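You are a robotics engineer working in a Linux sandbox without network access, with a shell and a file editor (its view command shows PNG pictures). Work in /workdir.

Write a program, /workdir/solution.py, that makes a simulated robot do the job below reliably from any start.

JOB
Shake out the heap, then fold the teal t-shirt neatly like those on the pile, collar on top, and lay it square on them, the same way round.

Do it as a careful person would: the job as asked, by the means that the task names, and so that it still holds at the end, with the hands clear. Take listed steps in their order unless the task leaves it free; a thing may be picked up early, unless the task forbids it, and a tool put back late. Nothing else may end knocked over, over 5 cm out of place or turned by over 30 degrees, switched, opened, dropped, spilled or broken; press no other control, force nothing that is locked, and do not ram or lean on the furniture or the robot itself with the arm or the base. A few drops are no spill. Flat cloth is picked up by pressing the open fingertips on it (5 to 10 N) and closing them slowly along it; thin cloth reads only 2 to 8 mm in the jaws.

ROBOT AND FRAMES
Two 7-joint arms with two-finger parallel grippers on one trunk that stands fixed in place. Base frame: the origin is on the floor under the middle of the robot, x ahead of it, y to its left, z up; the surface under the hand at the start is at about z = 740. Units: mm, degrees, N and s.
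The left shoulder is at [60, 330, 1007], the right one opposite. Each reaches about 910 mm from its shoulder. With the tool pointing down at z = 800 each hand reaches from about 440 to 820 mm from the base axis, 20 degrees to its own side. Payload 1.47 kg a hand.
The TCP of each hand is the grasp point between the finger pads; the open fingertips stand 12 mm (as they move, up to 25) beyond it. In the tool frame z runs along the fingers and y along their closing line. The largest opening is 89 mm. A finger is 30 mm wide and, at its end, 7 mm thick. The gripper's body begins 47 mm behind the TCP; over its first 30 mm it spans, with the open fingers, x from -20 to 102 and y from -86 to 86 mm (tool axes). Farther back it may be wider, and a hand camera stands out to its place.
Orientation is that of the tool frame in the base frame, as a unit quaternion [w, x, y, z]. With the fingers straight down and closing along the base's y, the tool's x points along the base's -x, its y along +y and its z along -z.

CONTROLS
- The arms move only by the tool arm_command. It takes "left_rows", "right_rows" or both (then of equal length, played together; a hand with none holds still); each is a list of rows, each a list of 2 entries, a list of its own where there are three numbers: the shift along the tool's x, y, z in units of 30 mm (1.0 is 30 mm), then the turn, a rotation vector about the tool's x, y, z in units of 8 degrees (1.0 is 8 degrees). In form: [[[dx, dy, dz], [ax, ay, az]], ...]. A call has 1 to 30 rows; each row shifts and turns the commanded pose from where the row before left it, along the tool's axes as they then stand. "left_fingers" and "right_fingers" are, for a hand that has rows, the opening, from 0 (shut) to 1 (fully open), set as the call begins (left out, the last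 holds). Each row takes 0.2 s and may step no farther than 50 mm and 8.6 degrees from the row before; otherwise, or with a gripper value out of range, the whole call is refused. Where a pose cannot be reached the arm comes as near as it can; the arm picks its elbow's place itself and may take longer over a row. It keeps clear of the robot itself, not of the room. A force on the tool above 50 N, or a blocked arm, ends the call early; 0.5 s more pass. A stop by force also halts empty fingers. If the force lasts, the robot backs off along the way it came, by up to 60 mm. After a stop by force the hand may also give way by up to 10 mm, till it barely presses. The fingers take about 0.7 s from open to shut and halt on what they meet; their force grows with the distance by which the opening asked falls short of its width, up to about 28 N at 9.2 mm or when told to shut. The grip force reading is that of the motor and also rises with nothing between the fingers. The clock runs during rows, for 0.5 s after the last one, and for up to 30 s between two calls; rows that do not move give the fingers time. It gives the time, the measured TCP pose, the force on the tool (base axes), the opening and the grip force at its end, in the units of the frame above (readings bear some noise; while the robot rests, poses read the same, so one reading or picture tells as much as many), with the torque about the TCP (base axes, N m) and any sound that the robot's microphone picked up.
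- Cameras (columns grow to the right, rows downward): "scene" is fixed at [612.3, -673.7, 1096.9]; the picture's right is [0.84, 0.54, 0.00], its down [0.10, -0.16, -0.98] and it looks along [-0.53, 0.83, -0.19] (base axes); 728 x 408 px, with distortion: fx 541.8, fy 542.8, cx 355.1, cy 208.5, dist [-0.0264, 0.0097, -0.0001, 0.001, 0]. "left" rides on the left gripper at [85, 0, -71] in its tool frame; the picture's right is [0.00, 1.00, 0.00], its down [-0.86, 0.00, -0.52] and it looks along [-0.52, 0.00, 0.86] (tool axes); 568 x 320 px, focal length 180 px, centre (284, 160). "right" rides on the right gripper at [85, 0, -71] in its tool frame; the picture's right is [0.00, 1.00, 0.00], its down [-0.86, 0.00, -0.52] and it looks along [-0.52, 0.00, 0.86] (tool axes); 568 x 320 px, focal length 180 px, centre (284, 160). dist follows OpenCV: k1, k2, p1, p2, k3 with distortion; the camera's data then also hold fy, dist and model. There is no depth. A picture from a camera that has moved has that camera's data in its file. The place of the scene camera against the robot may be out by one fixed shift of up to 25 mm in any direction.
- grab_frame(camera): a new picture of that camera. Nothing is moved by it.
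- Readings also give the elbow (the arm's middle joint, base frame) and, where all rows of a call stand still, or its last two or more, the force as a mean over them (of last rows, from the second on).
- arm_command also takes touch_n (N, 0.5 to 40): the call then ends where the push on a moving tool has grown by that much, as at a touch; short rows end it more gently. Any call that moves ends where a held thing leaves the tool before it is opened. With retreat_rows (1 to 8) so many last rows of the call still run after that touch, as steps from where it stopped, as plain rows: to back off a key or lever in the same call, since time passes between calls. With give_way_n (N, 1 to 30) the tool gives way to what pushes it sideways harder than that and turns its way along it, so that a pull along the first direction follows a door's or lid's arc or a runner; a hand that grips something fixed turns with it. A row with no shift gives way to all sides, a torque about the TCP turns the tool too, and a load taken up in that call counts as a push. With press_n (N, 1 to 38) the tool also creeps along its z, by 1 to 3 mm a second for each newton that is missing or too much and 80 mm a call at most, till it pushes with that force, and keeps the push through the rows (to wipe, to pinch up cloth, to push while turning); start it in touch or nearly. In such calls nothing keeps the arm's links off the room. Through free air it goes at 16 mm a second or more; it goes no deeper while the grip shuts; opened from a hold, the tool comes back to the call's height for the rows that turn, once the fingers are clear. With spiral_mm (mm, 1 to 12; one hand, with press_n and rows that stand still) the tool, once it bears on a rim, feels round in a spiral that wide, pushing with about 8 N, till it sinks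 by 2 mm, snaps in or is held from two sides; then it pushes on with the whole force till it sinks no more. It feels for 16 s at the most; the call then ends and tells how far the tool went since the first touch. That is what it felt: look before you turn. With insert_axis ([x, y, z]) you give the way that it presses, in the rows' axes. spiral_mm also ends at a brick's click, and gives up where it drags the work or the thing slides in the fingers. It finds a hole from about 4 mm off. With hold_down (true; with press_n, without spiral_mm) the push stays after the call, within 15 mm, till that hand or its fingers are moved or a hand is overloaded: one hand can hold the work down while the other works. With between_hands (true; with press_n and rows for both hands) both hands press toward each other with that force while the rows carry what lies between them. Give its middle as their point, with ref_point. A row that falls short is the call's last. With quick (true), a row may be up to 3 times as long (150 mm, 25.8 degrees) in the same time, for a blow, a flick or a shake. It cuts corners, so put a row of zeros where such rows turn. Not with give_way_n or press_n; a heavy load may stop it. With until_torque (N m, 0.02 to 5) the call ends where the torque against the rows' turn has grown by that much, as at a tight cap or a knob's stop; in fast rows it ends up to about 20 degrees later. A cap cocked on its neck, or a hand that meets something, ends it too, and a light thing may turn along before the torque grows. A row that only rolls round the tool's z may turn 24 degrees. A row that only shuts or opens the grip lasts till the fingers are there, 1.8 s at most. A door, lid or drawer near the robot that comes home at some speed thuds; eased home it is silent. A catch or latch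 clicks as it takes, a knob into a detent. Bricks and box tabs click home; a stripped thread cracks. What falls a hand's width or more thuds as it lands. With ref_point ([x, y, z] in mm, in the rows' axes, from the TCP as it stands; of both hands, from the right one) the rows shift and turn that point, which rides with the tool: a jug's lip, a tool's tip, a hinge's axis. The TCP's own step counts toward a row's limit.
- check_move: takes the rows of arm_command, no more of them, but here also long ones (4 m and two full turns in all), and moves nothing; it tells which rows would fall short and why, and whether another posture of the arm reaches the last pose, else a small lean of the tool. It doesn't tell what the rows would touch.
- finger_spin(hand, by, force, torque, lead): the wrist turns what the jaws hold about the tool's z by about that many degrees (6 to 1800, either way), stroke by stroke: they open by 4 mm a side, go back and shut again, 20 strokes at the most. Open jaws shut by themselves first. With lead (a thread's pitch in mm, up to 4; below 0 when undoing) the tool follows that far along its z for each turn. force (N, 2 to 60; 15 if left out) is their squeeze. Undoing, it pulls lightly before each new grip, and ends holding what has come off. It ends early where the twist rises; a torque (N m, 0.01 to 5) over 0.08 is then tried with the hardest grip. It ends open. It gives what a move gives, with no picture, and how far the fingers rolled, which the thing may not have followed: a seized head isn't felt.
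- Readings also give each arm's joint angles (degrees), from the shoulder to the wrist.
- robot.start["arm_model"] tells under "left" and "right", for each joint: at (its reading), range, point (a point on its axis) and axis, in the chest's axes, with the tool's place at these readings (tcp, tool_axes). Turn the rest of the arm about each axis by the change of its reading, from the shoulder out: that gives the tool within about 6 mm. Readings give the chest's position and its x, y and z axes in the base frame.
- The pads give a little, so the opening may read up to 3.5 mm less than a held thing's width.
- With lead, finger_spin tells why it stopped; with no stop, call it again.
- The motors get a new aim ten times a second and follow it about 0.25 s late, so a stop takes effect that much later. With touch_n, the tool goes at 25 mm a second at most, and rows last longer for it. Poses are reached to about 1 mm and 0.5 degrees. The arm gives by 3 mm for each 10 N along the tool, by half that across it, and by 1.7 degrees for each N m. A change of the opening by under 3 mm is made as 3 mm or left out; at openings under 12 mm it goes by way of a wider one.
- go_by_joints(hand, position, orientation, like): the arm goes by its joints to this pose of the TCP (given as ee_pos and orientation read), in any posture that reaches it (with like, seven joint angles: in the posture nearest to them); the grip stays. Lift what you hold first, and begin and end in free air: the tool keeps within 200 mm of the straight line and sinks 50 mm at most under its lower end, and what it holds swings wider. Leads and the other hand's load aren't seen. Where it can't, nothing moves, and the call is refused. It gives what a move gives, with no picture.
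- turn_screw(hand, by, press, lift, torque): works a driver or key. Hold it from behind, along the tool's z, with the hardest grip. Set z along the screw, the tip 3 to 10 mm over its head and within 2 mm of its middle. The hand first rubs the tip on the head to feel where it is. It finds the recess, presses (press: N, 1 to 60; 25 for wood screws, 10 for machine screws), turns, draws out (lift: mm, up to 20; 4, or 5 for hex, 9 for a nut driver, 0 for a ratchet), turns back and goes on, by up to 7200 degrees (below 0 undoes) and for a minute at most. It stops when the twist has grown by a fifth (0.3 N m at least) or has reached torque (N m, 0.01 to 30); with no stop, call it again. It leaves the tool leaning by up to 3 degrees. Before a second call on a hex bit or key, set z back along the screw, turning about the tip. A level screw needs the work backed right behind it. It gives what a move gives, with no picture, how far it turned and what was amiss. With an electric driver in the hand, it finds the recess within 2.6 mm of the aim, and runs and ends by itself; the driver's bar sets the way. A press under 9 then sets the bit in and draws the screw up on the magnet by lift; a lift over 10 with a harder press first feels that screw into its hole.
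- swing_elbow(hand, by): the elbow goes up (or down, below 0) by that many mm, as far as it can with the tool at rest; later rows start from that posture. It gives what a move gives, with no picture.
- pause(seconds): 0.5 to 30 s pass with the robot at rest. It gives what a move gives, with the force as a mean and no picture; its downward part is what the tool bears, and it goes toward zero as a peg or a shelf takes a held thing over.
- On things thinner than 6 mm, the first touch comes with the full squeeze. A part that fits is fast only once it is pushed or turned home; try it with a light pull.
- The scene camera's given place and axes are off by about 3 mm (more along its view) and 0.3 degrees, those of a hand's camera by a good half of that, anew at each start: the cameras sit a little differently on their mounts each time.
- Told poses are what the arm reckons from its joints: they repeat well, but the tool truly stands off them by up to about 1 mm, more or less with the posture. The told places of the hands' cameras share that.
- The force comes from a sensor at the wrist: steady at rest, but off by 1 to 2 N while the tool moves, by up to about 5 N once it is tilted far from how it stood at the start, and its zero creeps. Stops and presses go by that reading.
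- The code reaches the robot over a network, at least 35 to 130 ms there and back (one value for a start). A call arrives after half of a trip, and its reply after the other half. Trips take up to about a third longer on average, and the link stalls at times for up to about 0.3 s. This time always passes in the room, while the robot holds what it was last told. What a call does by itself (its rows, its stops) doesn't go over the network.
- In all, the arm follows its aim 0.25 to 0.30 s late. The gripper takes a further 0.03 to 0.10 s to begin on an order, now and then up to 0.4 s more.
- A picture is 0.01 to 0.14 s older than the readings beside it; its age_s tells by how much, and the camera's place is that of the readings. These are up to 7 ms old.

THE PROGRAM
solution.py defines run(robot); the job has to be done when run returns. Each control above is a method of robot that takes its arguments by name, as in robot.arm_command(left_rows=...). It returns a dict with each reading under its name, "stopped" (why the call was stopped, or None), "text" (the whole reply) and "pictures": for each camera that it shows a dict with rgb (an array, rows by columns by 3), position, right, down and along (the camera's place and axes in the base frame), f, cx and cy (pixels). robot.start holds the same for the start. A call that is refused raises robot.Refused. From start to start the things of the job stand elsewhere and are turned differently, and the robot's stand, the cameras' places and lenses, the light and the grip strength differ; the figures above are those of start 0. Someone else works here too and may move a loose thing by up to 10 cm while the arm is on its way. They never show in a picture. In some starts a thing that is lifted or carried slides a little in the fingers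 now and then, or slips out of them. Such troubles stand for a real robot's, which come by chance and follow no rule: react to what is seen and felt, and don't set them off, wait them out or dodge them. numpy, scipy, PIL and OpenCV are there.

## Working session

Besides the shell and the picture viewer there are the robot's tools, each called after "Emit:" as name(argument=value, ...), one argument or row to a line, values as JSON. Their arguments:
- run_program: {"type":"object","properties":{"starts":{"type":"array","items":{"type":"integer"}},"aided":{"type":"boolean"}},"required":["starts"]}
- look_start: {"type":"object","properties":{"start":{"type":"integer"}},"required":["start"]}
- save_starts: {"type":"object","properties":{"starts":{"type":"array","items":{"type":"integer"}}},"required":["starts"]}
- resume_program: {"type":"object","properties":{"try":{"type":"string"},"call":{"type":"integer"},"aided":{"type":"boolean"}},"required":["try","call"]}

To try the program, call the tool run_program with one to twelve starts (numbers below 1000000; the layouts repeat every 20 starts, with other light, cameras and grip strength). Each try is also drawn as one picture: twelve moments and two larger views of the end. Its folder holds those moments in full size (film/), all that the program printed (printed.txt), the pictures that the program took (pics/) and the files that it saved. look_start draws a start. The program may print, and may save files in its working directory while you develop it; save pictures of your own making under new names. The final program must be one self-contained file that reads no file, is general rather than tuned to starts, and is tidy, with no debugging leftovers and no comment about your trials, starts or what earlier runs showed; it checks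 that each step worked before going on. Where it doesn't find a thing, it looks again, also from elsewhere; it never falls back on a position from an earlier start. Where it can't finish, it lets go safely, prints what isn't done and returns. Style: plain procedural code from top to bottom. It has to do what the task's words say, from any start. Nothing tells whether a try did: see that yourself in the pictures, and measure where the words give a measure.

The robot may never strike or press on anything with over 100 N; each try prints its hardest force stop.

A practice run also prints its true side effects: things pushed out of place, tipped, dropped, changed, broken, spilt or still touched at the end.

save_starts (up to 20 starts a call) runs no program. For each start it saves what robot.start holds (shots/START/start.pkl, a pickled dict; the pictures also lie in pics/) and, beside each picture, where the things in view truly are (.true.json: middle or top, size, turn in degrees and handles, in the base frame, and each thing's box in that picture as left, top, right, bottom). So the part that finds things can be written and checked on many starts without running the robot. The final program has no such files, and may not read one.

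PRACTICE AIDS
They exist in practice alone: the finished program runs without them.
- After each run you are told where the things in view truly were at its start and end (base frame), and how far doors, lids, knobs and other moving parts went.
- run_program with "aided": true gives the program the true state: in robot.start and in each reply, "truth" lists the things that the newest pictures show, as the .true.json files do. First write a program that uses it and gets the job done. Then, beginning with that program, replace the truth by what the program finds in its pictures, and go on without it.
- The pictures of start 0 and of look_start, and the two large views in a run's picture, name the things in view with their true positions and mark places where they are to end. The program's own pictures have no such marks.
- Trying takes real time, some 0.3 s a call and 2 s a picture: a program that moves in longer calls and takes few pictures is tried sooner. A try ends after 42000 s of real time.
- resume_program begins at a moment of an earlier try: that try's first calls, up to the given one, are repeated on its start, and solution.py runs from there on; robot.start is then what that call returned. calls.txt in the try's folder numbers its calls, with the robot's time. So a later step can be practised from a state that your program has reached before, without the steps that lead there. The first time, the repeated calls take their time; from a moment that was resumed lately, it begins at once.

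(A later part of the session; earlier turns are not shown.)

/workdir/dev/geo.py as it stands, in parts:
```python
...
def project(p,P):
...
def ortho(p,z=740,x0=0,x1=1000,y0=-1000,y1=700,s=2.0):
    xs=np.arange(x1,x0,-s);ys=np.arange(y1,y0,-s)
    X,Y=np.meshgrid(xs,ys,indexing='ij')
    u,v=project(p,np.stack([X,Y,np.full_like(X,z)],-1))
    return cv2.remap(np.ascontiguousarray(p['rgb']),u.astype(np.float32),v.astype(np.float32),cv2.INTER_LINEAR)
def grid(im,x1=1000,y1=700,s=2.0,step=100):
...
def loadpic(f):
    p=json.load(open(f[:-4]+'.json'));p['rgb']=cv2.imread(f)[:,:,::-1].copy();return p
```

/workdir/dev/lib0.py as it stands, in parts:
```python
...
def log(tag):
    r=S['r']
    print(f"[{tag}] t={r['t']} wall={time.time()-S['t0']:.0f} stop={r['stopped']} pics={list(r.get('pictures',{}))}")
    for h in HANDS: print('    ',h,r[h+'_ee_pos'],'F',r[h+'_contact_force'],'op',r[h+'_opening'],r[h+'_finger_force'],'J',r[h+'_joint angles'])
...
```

Emit:
run_program(
  starts=[0,1,2],
)

```text
start 0: the program ran to its end; ended at 39 s after 14 calls; force stops 0; side effects: none; picture: runs/004_start0/film.png
truly, at the start (base frame, mm): teal lab t-shirt middle [317.0, -67.0, 784.0], its own corners (two of the hem, then the upper outer ends) [[223.0, -75.0, 744.0], [327.0, -49.0, 742.0], [237.0, -193.0, 752.0], [248.0, -8.0, 741.0]], the middle of its top edge [426.0, -99.0, 745.0], 12% lying open; folded teal t-shirt middle [507.0, 243.0, 769.0], turned -72.0 degrees; folded teal t-shirt middle [518.0, 251.0, 749.0], turned -75.0 degrees
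truly, at the end (base frame, mm): teal lab t-shirt middle [317.0, -67.0, 784.0], its own corners (two of the hem, then the upper outer ends) [[223.0, -75.0, 744.0], [327.0, -49.0, 742.0], [237.0, -193.0, 752.0], [248.0, -8.0, 741.0]], the middle of its top edge [426.0, -99.0, 745.0], 12% lying open; folded teal t-shirt middle [507.0, 243.0, 769.0], turned -72.0 degrees
 71.9, 3.2] E [45.0, -346.0, 1304.0]
[left (450, 330, 950)] t=17.2 wall=43 stop=None
     l [450.2, 329.2, 953.1] F [0.0, 0.3, 0.5] op 88.8 J [-2.1, -14.3, 2.2, 134.3, 0.5, 59.9, -0.3] E [38.2, 326.9, 1304.0]
     r [399.8, -650.2, 1099.4] F [-0.5, -0.2, 0.4] op 88.8 J [-18.1, -11.4, -22.5, 109.2, -5.0, 71.4, 3.9] E [44.1, -346.1, 1303.9]
[left (700, 380, 950)] t=19.2 wall=48 stop=None
     l [699.8, 380.4, 947.9] F [-0.6, 0.5, 0.2] op 88.8 J [-4.6, 18.6, 0.1, 105.4, 0.3, 31.6, -1.0] E [203.1, 341.0, 1268.0]
     r [399.9, -650.2, 1100.4] F [-0.5, 0.1, 0.4] op 88.8 J [-18.0, -11.3, -22.3, 108.9, -5.4, 71.6, 3.7] E [44.9, -345.8, 1303.9]
[left (500, 200, 1150)] t=21.7 wall=53 stop=None
     l [499.8, 198.8, 1149.8] F [-0.2, 0.2, 0.0] op 88.8 J [5.6, -15.2, 9.4, 107.2, 2.6, 72.4, -1.4] E [31.9, 323.9, 1302.9]
     r [399.9, -649.9, 1100.3] F [-0.4, -0.1, 0.4] op 88.8 J [-18.1, -11.4, -22.4, 109.0, -5.0, 71.5, 4.0] E [44.1, -346.0, 1304.1]
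[right (780, -700, 900)] t=24.6 wall=60 stop=None
     l [400.0, 300.4, 1199.6] F [-0.3, -0.1, 0.3] op 88.8 J [1.1, -29.5, 2.4, 108.5, 1.5, 90.9, -1.4] E [-39.1, 330.1, 1287.9]
     r [779.8, -699.0, 898.2] F [-1.6, 0.1, 0.3] op 88.8 J [-20.7, 51.1, -9.0, 70.5, 15.6, 19.3, -10.1] E [301.2, -430.0, 1151.1]
[right (300, -700, 900)] t=28.2 wall=69 stop=None
     l [400.1, 300.1, 1199.5] F [0.1, 0.0, -0.1] op 88.8 J [1.1, -29.5, 2.4, 108.5, 1.5, 90.9, -1.4] E [-39.1, 330.1, 1287.9]
     r [301.7, -698.2, 900.9] F [-0.2, -0.1, -0.1] op 88.8 J [-26.5, -1.1, -30.2, 129.6, -0.6, 51.1, 1.1] E [83.8, -371.0, 1301.1]
[right (260, -330, 900)] t=30.8 wall=76 stop=None
     l [399.9, 300.0, 1200.6] F [0.1, -0.1, 0.3] op 88.8 J [1.1, -29.1, 2.7, 107.9, 1.2, 91.4, -1.3] E [-37.0, 329.1, 1288.0]
     r [259.6, -329.9, 900.3] F [0.1, -0.1, 0.1] op 88.8 J [0.6, -58.5, -0.2, 170.7, -0.5, 67.9, 0.5] E [-162.0, -333.1, 1204.9]
[right (700, 100, 950)] t=35.1 wall=85 stop=None
     l [399.9, 300.0, 1200.6] F [-0.2, 0.0, 0.2] op 88.8 J [1.1, -29.4, 2.5, 108.3, 1.5, 91.0, -1.4] E [-37.9, 330.1, 1288.1]
     r [700.9, 97.7, 954.1] F [1.4, 1.0, -1.4] op 88.8 J [22.4, 38.6, 13.9, 83.4, -18.9, 19.0, 12.0] E [261.0, -232.9, 1204.1]
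[right (500, -330, 1150)] t=38.5 wall=93 stop=None
     l [400.0, 300.1, 1199.5] F [-0.4, 0.1, 0.3] op 88.8 J [1.1, -29.5, 2.5, 108.5, 1.5, 90.9, -1.4] E [-39.0, 330.0, 1288.0]
     r [500.3, -329.6, 1150.5] F [0.2, 0.4, 0.1] op 88.8 J [-3.1, -18.1, 2.6, 109.7, 0.9, 73.5, -0.6] E [18.9, -324.8, 1302.2]
clock 1798414214.238844

start 1: the program ran to its end; ended at 20 s after 15 calls; force stops 0; side effects: none; picture: runs/004_start1/film.png
truly, at the start (base frame, mm): teal lab t-shirt middle [334.0, -112.0, 784.0], its own corners (two of the hem, then the upper outer ends) [[427.0, -104.0, 744.0], [323.0, -131.0, 742.0], [414.0, 13.0, 752.0], [402.0, -172.0, 741.0]], the middle of its top edge [224.0, -81.0, 745.0], 12% lying open; folded teal t-shirt middle [486.0, 238.0, 769.0], turned -90.0 degrees; folded teal t-shirt middle [503.0, 241.0, 749.0], turned -93.0 degrees
truly, at the end (base frame, mm): teal lab t-shirt middle [334.0, -112.0, 784.0], its own corners (two of the hem, then the upper outer ends) [[427.0, -104.0, 744.0], [323.0, -131.0, 742.0], [414.0, 13.0, 752.0], [402.0, -172.0, 741.0]], the middle of its top edge [224.0, -81.0, 745.0], 12% lying open
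clock 1798414120.7454855 2
[L] t=3.6 wall=9 stop=None
     l [519.8, 129.8, 1149.6] F [0.0, 0.0, -0.2] op 88.8 J [29.3, -6.6, -5.4, 98.8, -0.6, 72.7, 0.2] E [77.9, 325.1, 1304.1]
     r [461.3, -421.5, 1090.2] F [0.1, -0.1, 0.1] op 88.8 J [-65.3, -19.1, 43.6, 110.0, 13.0, 84.1, 155.4] E [68.0, -260.9, 1295.8]
[R] t=7.4 wall=19 stop=None
     l [519.9, 129.7, 1149.9] F [0.3, 0.0, 0.0] op 88.8 J [29.3, -6.6, -5.4, 98.7, -0.6, 72.7, 0.1] E [78.9, 325.0, 1303.9]
     r [520.2, -329.7, 1150.2] F [0.3, 0.0, 0.0] op 88.8 J [-1.6, -14.3, 1.3, 106.3, 0.6, 73.2, -0.5] E [38.8, -328.0, 1304.1]
[back] t=9.2 wall=27 stop=None
     l [503.2, 147.5, 1236.8] F [0.0, 0.1, 0.2] op 88.8 J [22.7, 30.1, -0.9, 25.6, 0.5, 130.8, -1.9] E [238.0, 255.9, 1233.9]
     r [499.4, -330.1, 1248.4] F [0.2, -0.1, -0.4] op 88.8 J [-0.9, 20.2, 1.9, 39.3, -1.0, 130.2, 0.5] E [210.0, -331.0, 1264.1]
[fwd] t=12.4 wall=36 stop=None
     l [498.6, 148.8, 1499.6] F [0.4, 0.2, -0.3] op 88.8 J [22.2, -26.8, -0.2, 99.5, 4.7, 27.5, -4.6] E [-19.0, 361.9, 1291.9]
     r [500.1, -330.2, 1501.5] F [0.6, -0.1, 0.0] op 88.8 J [-1.4, -32.4, 0.8, 102.8, 1.7, 30.0, -1.1] E [-53.0, -325.8, 1281.9]
[high] t=14.5 wall=44 stop=None
     l [498.9, 148.8, 1499.3] F [0.3, 0.0, -0.1] op 88.8 J [22.2, -26.8, -0.1, 99.5, 4.6, 27.5, -4.6] E [-19.0, 361.9, 1291.9]
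     r [478.5, -200.1, 1700.5] F [0.6, -0.1, 0.3] op 88.8 J [7.5, -11.5, 7.0, 61.9, 4.6, 29.4, -2.3] E [51.9, -324.9, 1305.0]
[high] t=17.1 wall=52 stop=None
     l [428.0, -82.7, 1682.4] F [0.7, -0.2, 0.0] op 88.8 J [41.2, 19.4, 17.8, 23.4, -14.5, 39.6, 4.1] E [158.0, 223.0, 1266.9]
     r [481.7, -500.6, 1498.8] F [0.1, -0.4, 0.0] op 88.8 J [-12.6, -30.7, -6.3, 102.4, -4.6, 27.7, 1.3] E [-43.0, -313.1, 1286.0]
[ret] t=20.4 wall=61 stop=None
     l [420.3, 98.7, 1200.5] F [0.2, -0.1, 0.3] op 88.8 J [24.5, -22.6, 5.4, 107.4, 4.3, 74.8, -5.7] E [-1.0, 352.0, 1298.0]
     r [420.2, -399.3, 1201.0] F [0.0, -0.2, 0.5] op 88.8 J [-8.4, -33.4, -1.6, 115.1, -1.1, 78.1, 0.2] E [-57.0, -314.0, 1280.0]
clock 1798414182.241032

start 2: the program ran to its end; ended at 36 s after 19 calls; force stops 0; side effects: none; picture: runs/004_start2/film.png
truly, at the start (base frame, mm): teal lab t-shirt middle [334.0, -112.0, 784.0], its own corners (two of the hem, then the upper outer ends) [[427.0, -104.0, 744.0], [323.0, -131.0, 742.0], [414.0, 13.0, 752.0], [402.0, -172.0, 741.0]], the middle of its top edge [224.0, -81.0, 745.0], 12% lying open; folded teal t-shirt middle [527.0, 200.0, 769.0], turned -82.0 degrees; folded teal t-shirt middle [541.0, 214.0, 749.0], turned -85.0 degrees
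truly, at the end (base frame, mm): teal lab t-shirt middle [334.0, -112.0, 784.0], its own corners (two of the hem, then the upper outer ends) [[427.0, -104.0, 744.0], [323.0, -131.0, 742.0], [414.0, 13.0, 752.0], [402.0, -172.0, 741.0]], the middle of its top edge [224.0, -81.0, 745.0], 12% lying open; folded teal t-shirt middle [527.0, 200.0, 769.0], turned -82.0 degrees; folded teal t-shirt middle [541.0, 214.0, 749.0], turned -85.0 degrees
5.0, 40.8, -21.2]
right_elbow: [261.9, -380.0, 1220.0]
right joints allow a turn about the tool's z of: [230.0, -190.0]
chest position: [-0.2, 0.2, 1007.1]
chest axes: [[1.0, 0.0, 0.0002], [0.0, 1.0, -0.0001], [-0.0002, 0.0001, 1.0]]
[low] t=26.3 wall=74 stop=None
     l [519.8, 130.0, 1150.1] F [0.2, 0.0, 0.0] op 88.7 J [16.4, -6.5, 6.5, 98.5, 1.1, 73.0, -1.4] E [76.1, 319.1, 1303.7]
     r [598.9, -499.9, 796.2] F [0.6, -0.6, -0.4] op 35.9 J [-38.8, 25.4, 23.7, 129.6, 28.8, -1.6, -48.3] E [204.9, -419.1, 1251.0]
[touch .4 tilt 30] t=28.4 wall=78 stop=stopped in row 1 (right hand): the force on the tool changed by as much as was asked; the commanded pose now lies on the row's line, as far along as the tool got
     l [519.8, 129.9, 1150.1] F [0.0, 0.4, -0.3] op 88.7 J [16.4, -6.5, 6.5, 98.5, 1.1, 73.0, -1.4] E [76.1, 319.1, 1303.7]
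     r [599.5, -501.0, 768.7] F [0.5, -0.2, 0.8] op 35.9 J [-41.7, 30.8, 26.7, 128.8, 28.2, -6.1, -50.0] E [217.9, -439.0, 1234.9]
[up] t=29.8 wall=81 stop=None
     l [519.8, 129.9, 1150.1] F [-0.1, 0.1, -0.2] op 88.7 J [16.4, -6.5, 6.5, 98.5, 1.1, 73.0, -1.4] E [76.1, 319.1, 1303.7]
     r [600.3, -499.1, 900.6] F [0.8, -0.5, -0.1] op 88.7 J [-36.4, 9.8, 19.2, 128.6, 24.6, 14.8, -41.0] E [149.0, -375.1, 1287.0]
{'stopped': None, 'text': 'right hand would fall short: row 1 (row 1: the arm is stretched; short by 45.0 mm and 0.0 degrees; no clear posture reaches the last pose from here)', 'right hand would fall short': 'row 1 (row 1: the arm is stretched; short by 45.0 mm and 0.0 degrees; no clear posture reaches the last pose from here)', 'pictures': {}}
[quick up] t=31.4 wall=87 stop=None
     l [519.7, 129.9, 1150.1] F [0.1, 0.0, -0.4] op 88.7 J [16.4, -6.5, 6.5, 98.5, 1.1, 73.0, -1.4] E [76.1, 319.1, 1303.7]
     r [601.3, -501.0, 1299.7] F [0.6, -0.4, 0.3] op 88.7 J [-33.9, 6.9, 13.8, 64.0, 8.7, 81.0, -20.0] E [138.2, -368.0, 1292.1]
[quick down] t=33.5 wall=93 stop=None
     l [519.8, 130.0, 1150.1] F [0.3, 0.1, 0.0] op 88.7 J [16.4, -6.5, 6.5, 98.5, 1.1, 73.0, -1.4] E [76.1, 319.1, 1303.7]
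     r [599.3, -499.1, 1000.1] F [0.7, -0.7, 0.0] op 88.7 J [-31.6, -0.1, 12.2, 122.3, 18.9, 30.7, -33.2] E [109.0, -347.1, 1300.1]
[up] t=36.1 wall=101 stop=None
     l [519.8, 129.9, 1150.1] F [0.2, 0.0, -0.1] op 88.7 J [16.4, -6.5, 6.5, 98.5, 1.1, 73.0, -1.4] E [76.1, 319.1, 1303.7]
     r [600.1, -499.6, 1299.7] F [0.7, -0.5, 0.1] op 88.7 J [-30.3, 6.7, 9.8, 64.0, 9.2, 81.4, -19.8] E [139.1, -366.0, 1292.0]
clock 1798414221.7021844
```

```bash
cd /workdir; ls runs; grep clock runs/004_start*/printed.txt; grep -v '^left\|^chest\|     l ' runs/004_start2/printed.txt | cut -c1-220 | head -60; head -16 runs/004_start0/printed.txt | cut -c1-200; cat runs/004_start2/calls.txt; ls runs/004_start1/pics
```

```text
002_start1
003_start1
004_start0
004_start1
004_start2
runs/004_start0/printed.txt:clock 1798414120.758176 2
runs/004_start0/printed.txt:clock 1798414214.238844
runs/004_start1/printed.txt:clock 1798414120.7454855 2
runs/004_start1/printed.txt:clock 1798414182.241032
runs/004_start2/printed.txt:clock 1798414121.1283827 2
runs/004_start2/printed.txt:clock 1798414221.7021844
clock 1798414121.1283827 2
[L] t=3.6 wall=8 stop=None
     r [443.9, -436.3, 1104.6] F [0.1, -0.1, -0.1] op 88.7 J [-68.8, -22.1, 42.5, 109.5, 14.8, 87.2, 150.7] E [66.0, -248.1, 1293.1]
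[R] t=7.4 wall=17 stop=None
     r [520.2, -329.7, 1149.6] F [0.4, -0.5, 0.1] op 88.7 J [-1.9, -14.5, 1.6, 106.6, 0.5, 72.8, -0.5] E [37.9, -327.9, 1303.9]
[low] t=11.0 wall=28 stop=None
     r [600.2, -498.7, 790.2] F [-0.2, -0.1, 0.1] op 88.7 J [-11.7, 31.4, -6.3, 104.9, 4.7, 43.9, -20.4] E [251.9, -376.1, 1230.0]
[touch] t=13.5 wall=34 stop=stopped in row 2 (right hand): the force on the tool changed by as much as was asked; the commanded pose now lies on the row's line, as far along as the tool got
     r [600.5, -500.3, 752.4] F [0.1, 0.0, 0.8] op 88.7 J [-12.2, 35.8, -5.8, 105.0, 5.3, 39.5, -20.9] E [267.9, -380.1, 1213.9]
t: 13.5
right_ee_pos: [600.5, -500.3, 752.4]
right_orientation: [0.0, 1.0, -0.001, 0.0]
right_contact_force: [0.1, 0.0, 0.8]
right_wrist_torque: [0.01, 0.01, -0.01]
right_opening: 88.7
right_finger_force: 0.0
right_joint angles: [-12.2, 35.8, -5.8, 105.0, 5.3, 39.5, -20.9]
right_elbow: [267.9, -380.1, 1213.9]
right joints allow a turn about the tool's z of: [230.0, -190.0]
stopped in row 2 (right hand): the force on the tool changed by as much as was asked; the commanded pose now lies on the row's line, as far along as the tool got
[shut] t=15.9 wall=41 stop=None
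     r [602.8, -501.4, 764.3] F [-3.8, 0.6, 17.9] op 0.0 J [-12.2, 34.7, -5.9, 104.5, 5.2, 40.8, -20.8] E [263.8, -380.1, 1218.0]
t: 15.9
right_ee_pos: [602.8, -501.4, 764.3]
right_orientation: [0.0, 1.0, -0.002, 0.003]
right_contact_force: [-3.8, 0.6, 17.9]
right_mean force: [-2.79, 0.25, 13.78]
right_wrist_torque: [0.04, 0.34, -0.03]
right_opening: 0.0
right_finger_force: 22.6
right_joint angles: [-12.2, 34.7, -5.9, 104.5, 5.2, 40.8, -20.8]
right_elbow: [263.8, -380.1, 1218.0]
right joints allow a turn about the tool's z of: [230.0, -190.0]
[low] t=16.9 wall=44 stop=None
     r [597.1, -498.6, 777.7] F [0.1, -0.2, 0.2] op 0.0 J [-12.1, 32.5, -5.9, 105.4, 4.9, 42.8, -21.0] E [256.1, -378.1, 1226.1]
[touch shut] t=18.5 wall=49 stop=stopped in row 1 (right hand): the force on the tool changed by as much as was asked; the commanded pose now lies on the row's line, as far along as the tool got
     r [598.1, -499.3, 764.6] F [-0.5, 0.1, 0.8] op 0.0 J [-11.9, 34.0, -6.0, 105.5, 4.8, 40.8, -20.5] E [261.9, -378.1, 1220.8]
[low] t=20.7 wall=56 stop=None
     r [599.0, -500.2, 788.7] F [-0.1, 0.1, 0.2] op 35.9 J [-12.2, 31.3, -5.9, 105.4, 4.8, 43.4, -21.1] E [250.9, -377.0, 1230.0]
[touch .4] t=22.6 wall=62 stop=stopped in row 1 (right hand): the force on the tool changed by as much as was asked; the commanded pose now lies on the row's line, as far along as the tool got
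     r [598.9, -500.4, 764.6] F [-0.5, -0.1, 0.9] op 35.9 J [-12.4, 34.1, -5.7, 105.5, 5.0, 40.6, -21.2] E [261.0, -380.1, 1220.9]
[shut press] t=24.9 wall=69 stop=None
     r [600.4, -499.9, 764.6] F [-2.3, 1.5, 6.8] op 0.0 J [-12.4, 34.3, -5.6, 105.1, 5.0, 40.8, -21.2] E [261.9, -380.0, 1220.0]
t: 24.9
right_ee_pos: [600.4, -499.9, 764.6]
right_orientation: [-0.001, 1.0, 0.003, 0.001]
right_contact_force: [-2.3, 1.5, 6.8]
right_mean force: [-2.5, 1.53, 6.98]
right_wrist_torque: [0.04, 0.15, -0.02]
right_opening: 0.0
right_finger_force: 22.3
right_joint angles: [-12.4, 34.3, -5.6, 105.1, 5.0, 40.8, -21.2]
right_elbow: [261.9, -380.0, 1220.0]
right joints allow a turn about the tool's z of: [230.0, -190.0]
[low] t=26.3 wall=74 stop=None
     r [598.9, -499.9, 796.2] F [0.6, -0.6, -0.4] op 35.9 J [-38.8, 25.4, 23.7, 129.6, 28.8, -1.6, -48.3] E [204.9, -419.1, 1251.0]
[touch .4 tilt 30] t=28.4 wall=78 stop=stopped in row 1 (right hand): the force on the tool changed by as much as was asked; the commanded pose now lies on the row's line, as far along as the tool got
     r [599.5, -501.0, 768.7] F [0.5, -0.2, 0.8] op 35.9 J [-41.7, 30.8, 26.7, 128.8, 28.2, -6.1, -50.0] E [217.9, -439.0, 1234.9]
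[up] t=29.8 wall=81 stop=None
     r [600.3, -499.1, 900.6] F [0.8, -0.5, -0.1] op 88.7 J [-36.4, 9.8, 19.2, 128.6, 24.6, 14.8, -41.0] E [149.0, -375.1, 1287.0]
clock 1798414120.758176 2
[L] t=3.6 wall=8 stop=None
     l [520.0, 130.1, 1150.2] F [-0.2, 0.2, 0.3] op 88.8 J [16.1, -6.6, 6.7, 98.7, 1.2, 72.8, -1.2] E [75.9, 318.8, 1304.1]
     r [377.2, -268.4, 1125.3] F [0.0, 0.0, 0.1] op 88.8 J [74.0, -42.6, -38.3, 116.1, -25.2, 98.8, -140.4] E [44.7, -500.2, 1250.9]
[R] t=7.2 wall=17 stop=None
     l [520.0, 129.8, 1150.1] F [-0.4, 0.1, 0.4] op 88.8 J [16.2, -6.5, 6.7, 98.6, 1.1, 72.9, -1.3] E [75.9, 318.8, 1304.1]
     r [520.5, -330.3, 1149.4] F [-0.1, 0.4, 0.1] op 88.8 J [1.5, -14.3, -1.4, 106.5, -0.2, 73.0, 0.0] E [38.9, -332.1, 1304.0]
[left (600, -300, 900)] t=11.3 wall=29 stop=None
     l [600.9, -300.5, 901.1] F [-0.2, 0.5, 0.6] op 88.8 J [42.3, 57.1, 11.8, 59.8, -18.5, 24.3, 10.4] E [255.0, 138.1, 1122.9]
     r [398.8, -648.8, 1101.1] F [-0.4, 0.0, 0.4] op 88.8 J [-18.1, -11.8, -22.3, 109.3, -5.2, 71.5, 4.1] E [42.1, -344.9, 1304.1]
[left (780, -20, 900)] t=14.3 wall=36 stop=None
     l [778.8, -18.4, 898.2] F [-0.5, 0.6, 0.6] op 88.8 J [19.9, 48.6, 7.8, 75.0, -13.5, 16.8, 8.7] E [297.0, 237.0, 1162.0]
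     r [398.9, -650.5, 1100.0] F [-0.4, -0.1, 0.3] op 88.8 J [-18.1, -11.2, -22.7, 108.7, -4.7, 71.9, 3.2] E [45.0, -346.0, 1304.0]
[left (450, 330, 950)] t=17.2 wall=43 stop=None
     l [450.2, 329.2, 953.1] F [0.0, 0.3, 0.5] op 88.8 J [-2.1, -14.3, 2.2, 134.3, 0.5, 59.9, -0.3] E [38.2, 326.9, 1304.0]
     r [399.8, -650.2, 1099.4] F [-0.5, -0.2, 0.4] op 88.8 J [-18.1, -11.4, -22.5, 109.2, -5.0, 71.4, 3.9] E [44.1, -346.1, 1303.9]
1 3.6 s go_by_joints
2 7.4 s go_by_joints
3 7.4 s grab_frame
4 7.5 s grab_frame
5 11.0 s arm_command
6 13.5 s arm_command
7 15.9 s arm_command
8 16.9 s arm_command
9 18.5 s arm_command
10 20.7 s arm_command
11 22.6 s arm_command
12 24.9 s arm_command
13 26.3 s arm_command
14 28.4 s arm_command
15 29.8 s arm_command
16 29.9 s check_move
17 31.4 s arm_command
18 33.5 s arm_command
19 36.1 s arm_command
000_left.json
000_left.png
000_right.json
000_right.png
000_scene.json
000_scene.png
004_left.json
004_left.png
005_right.json
005_right.png
007_left.json
007_left.png
008_right.json
008_right.png
010_left.json
010_left.png
012_right.json
012_right.png
014_right.json
014_right.png
016_left.json
016_left.png
```

```bash
cd /workdir; python3 -c "
import sys,glob;sys.path.insert(0,'dev')
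from geo import *
fs=sorted(glob.glob('runs/004_start1/pics/0*.png'))[3:]
ims=[cv2.imread(f) for f in fs]
o=[grid(ortho(loadpic(f),x0=-300,x1=900,s=3,y0=-1000,y1=704),x1=900,y1=704,s=3)[:,:,::-1] for f in fs[1:4]]
a=np.vstack([np.hstack(ims[0:3]),np.hstack([ims[3],ims[4],ims[6]]),np.hstack(o)])
cv2.imwrite('v/a.png',a)
"
```

```text
(no output)
```

View /workdir/v/a.png

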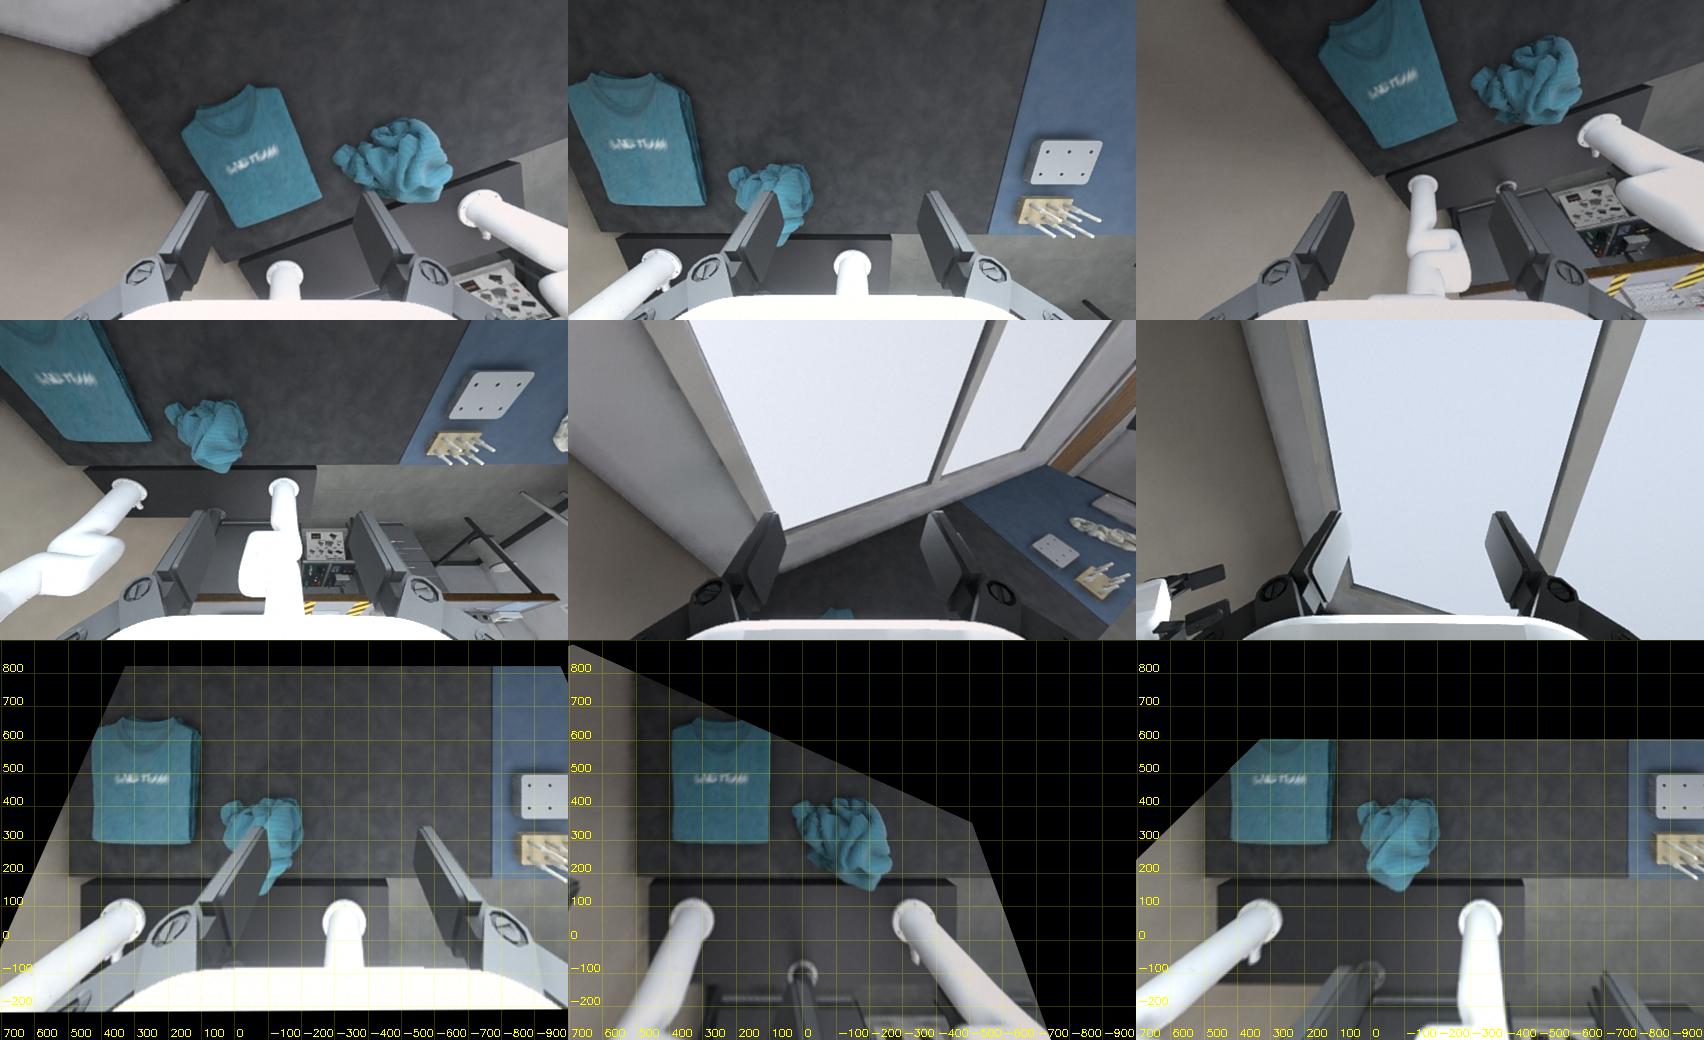

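```bash
cd /workdir; cat > dev/col.py <<'E'
import sys;sys.path.insert(0,'dev')
from geo import *
for s in range(20):
    d=pickle.load(open(f'shots/{s}/start.pkl','rb'))
    t=json.load(open(f'shots/{s}/pics/000_left.true.json'))['things']
    pile=np.array([o for o in t if 'folded' in o['name']][0]['centre'])
    out=[]
    for c in ('left','right'):
        p=d['pictures'][c];im=cv2.GaussianBlur(p['rgb'],(0,0),2).astype(float)
        for nm,P in (('shirt',(350,-100,820)),('mat',(550,-200,740)),('blue',(700,-820,740))):
            u,v=project(p,P)
            if 3<u<564 and 3<v<316:
                r,g,b=im[int(v),int(u)]
                out.append(f"{nm} {r:3.0f} {g:3.0f} {b:3.0f} ({np.log(g/r):.2f},{np.log(b/g):.2f})")
    if s%2==0: print(s,' | '.join(out))
E
python3 dev/col.py
```

```text
0 shirt  90 147 166 (0.49,0.12) | mat  78  83  88 (0.06,0.06) | blue 100 128 156 (0.25,0.20) | shirt  65 105 115 (0.48,0.09) | mat  52  55  56 (0.06,0.02) | blue  66  85 101 (0.25,0.17)
2 shirt  57  99 115 (0.55,0.15) | mat  71  74  77 (0.04,0.04) | shirt  65 114 127 (0.56,0.11) | mat  50  55  57 (0.10,0.04) | blue  67  87 105 (0.26,0.19)
4 shirt  75 134 152 (0.58,0.13) | mat  84  90  89 (0.07,-0.01) | shirt  69 109 115 (0.46,0.05) | mat  53  54  52 (0.02,-0.04) | blue  71  87  97 (0.20,0.11)
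6 mat  84  89  95 (0.06,0.07) | shirt  70 116 129 (0.51,0.11) | mat  76  80  84 (0.05,0.05) | blue  88 110 131 (0.22,0.17)
8 shirt  86 139 146 (0.48,0.05) | mat  74  78  76 (0.05,-0.03) | shirt  64 106 113 (0.50,0.06) | mat  59  61  61 (0.03,0.00) | blue  78  96 111 (0.21,0.15)
10 shirt  80 148 171 (0.62,0.14) | mat  82  91  95 (0.10,0.04) | shirt  76 131 147 (0.54,0.12) | mat  68  75  80 (0.10,0.06) | blue  76  98 117 (0.25,0.18)
12 shirt  63 111 127 (0.57,0.13) | mat  76  84  88 (0.10,0.05) | blue  96 128 156 (0.29,0.20) | shirt  72 134 156 (0.62,0.15) | mat  61  69  74 (0.12,0.07) | blue  80 108 137 (0.30,0.24)
14 shirt  71 123 144 (0.55,0.16) | mat  78  83  89 (0.06,0.07) | blue  87 110 135 (0.23,0.20) | shirt  63 109 121 (0.55,0.10) | mat  69  73  76 (0.06,0.04) | blue  75  93 113 (0.22,0.19)
16 shirt  73 142 169 (0.67,0.17) | mat  62  70  75 (0.12,0.07) | blue  70  93 113 (0.28,0.19) | shirt  70 131 155 (0.63,0.17) | mat  56  64  71 (0.13,0.10) | blue  58  77  96 (0.28,0.22)
18 shirt  61 110 132 (0.59,0.18) | mat  58  62  67 (0.07,0.08) | shirt  68 119 140 (0.56,0.16) | mat  62  68  73 (0.09,0.07) | blue  67  85 104 (0.24,0.20)
```

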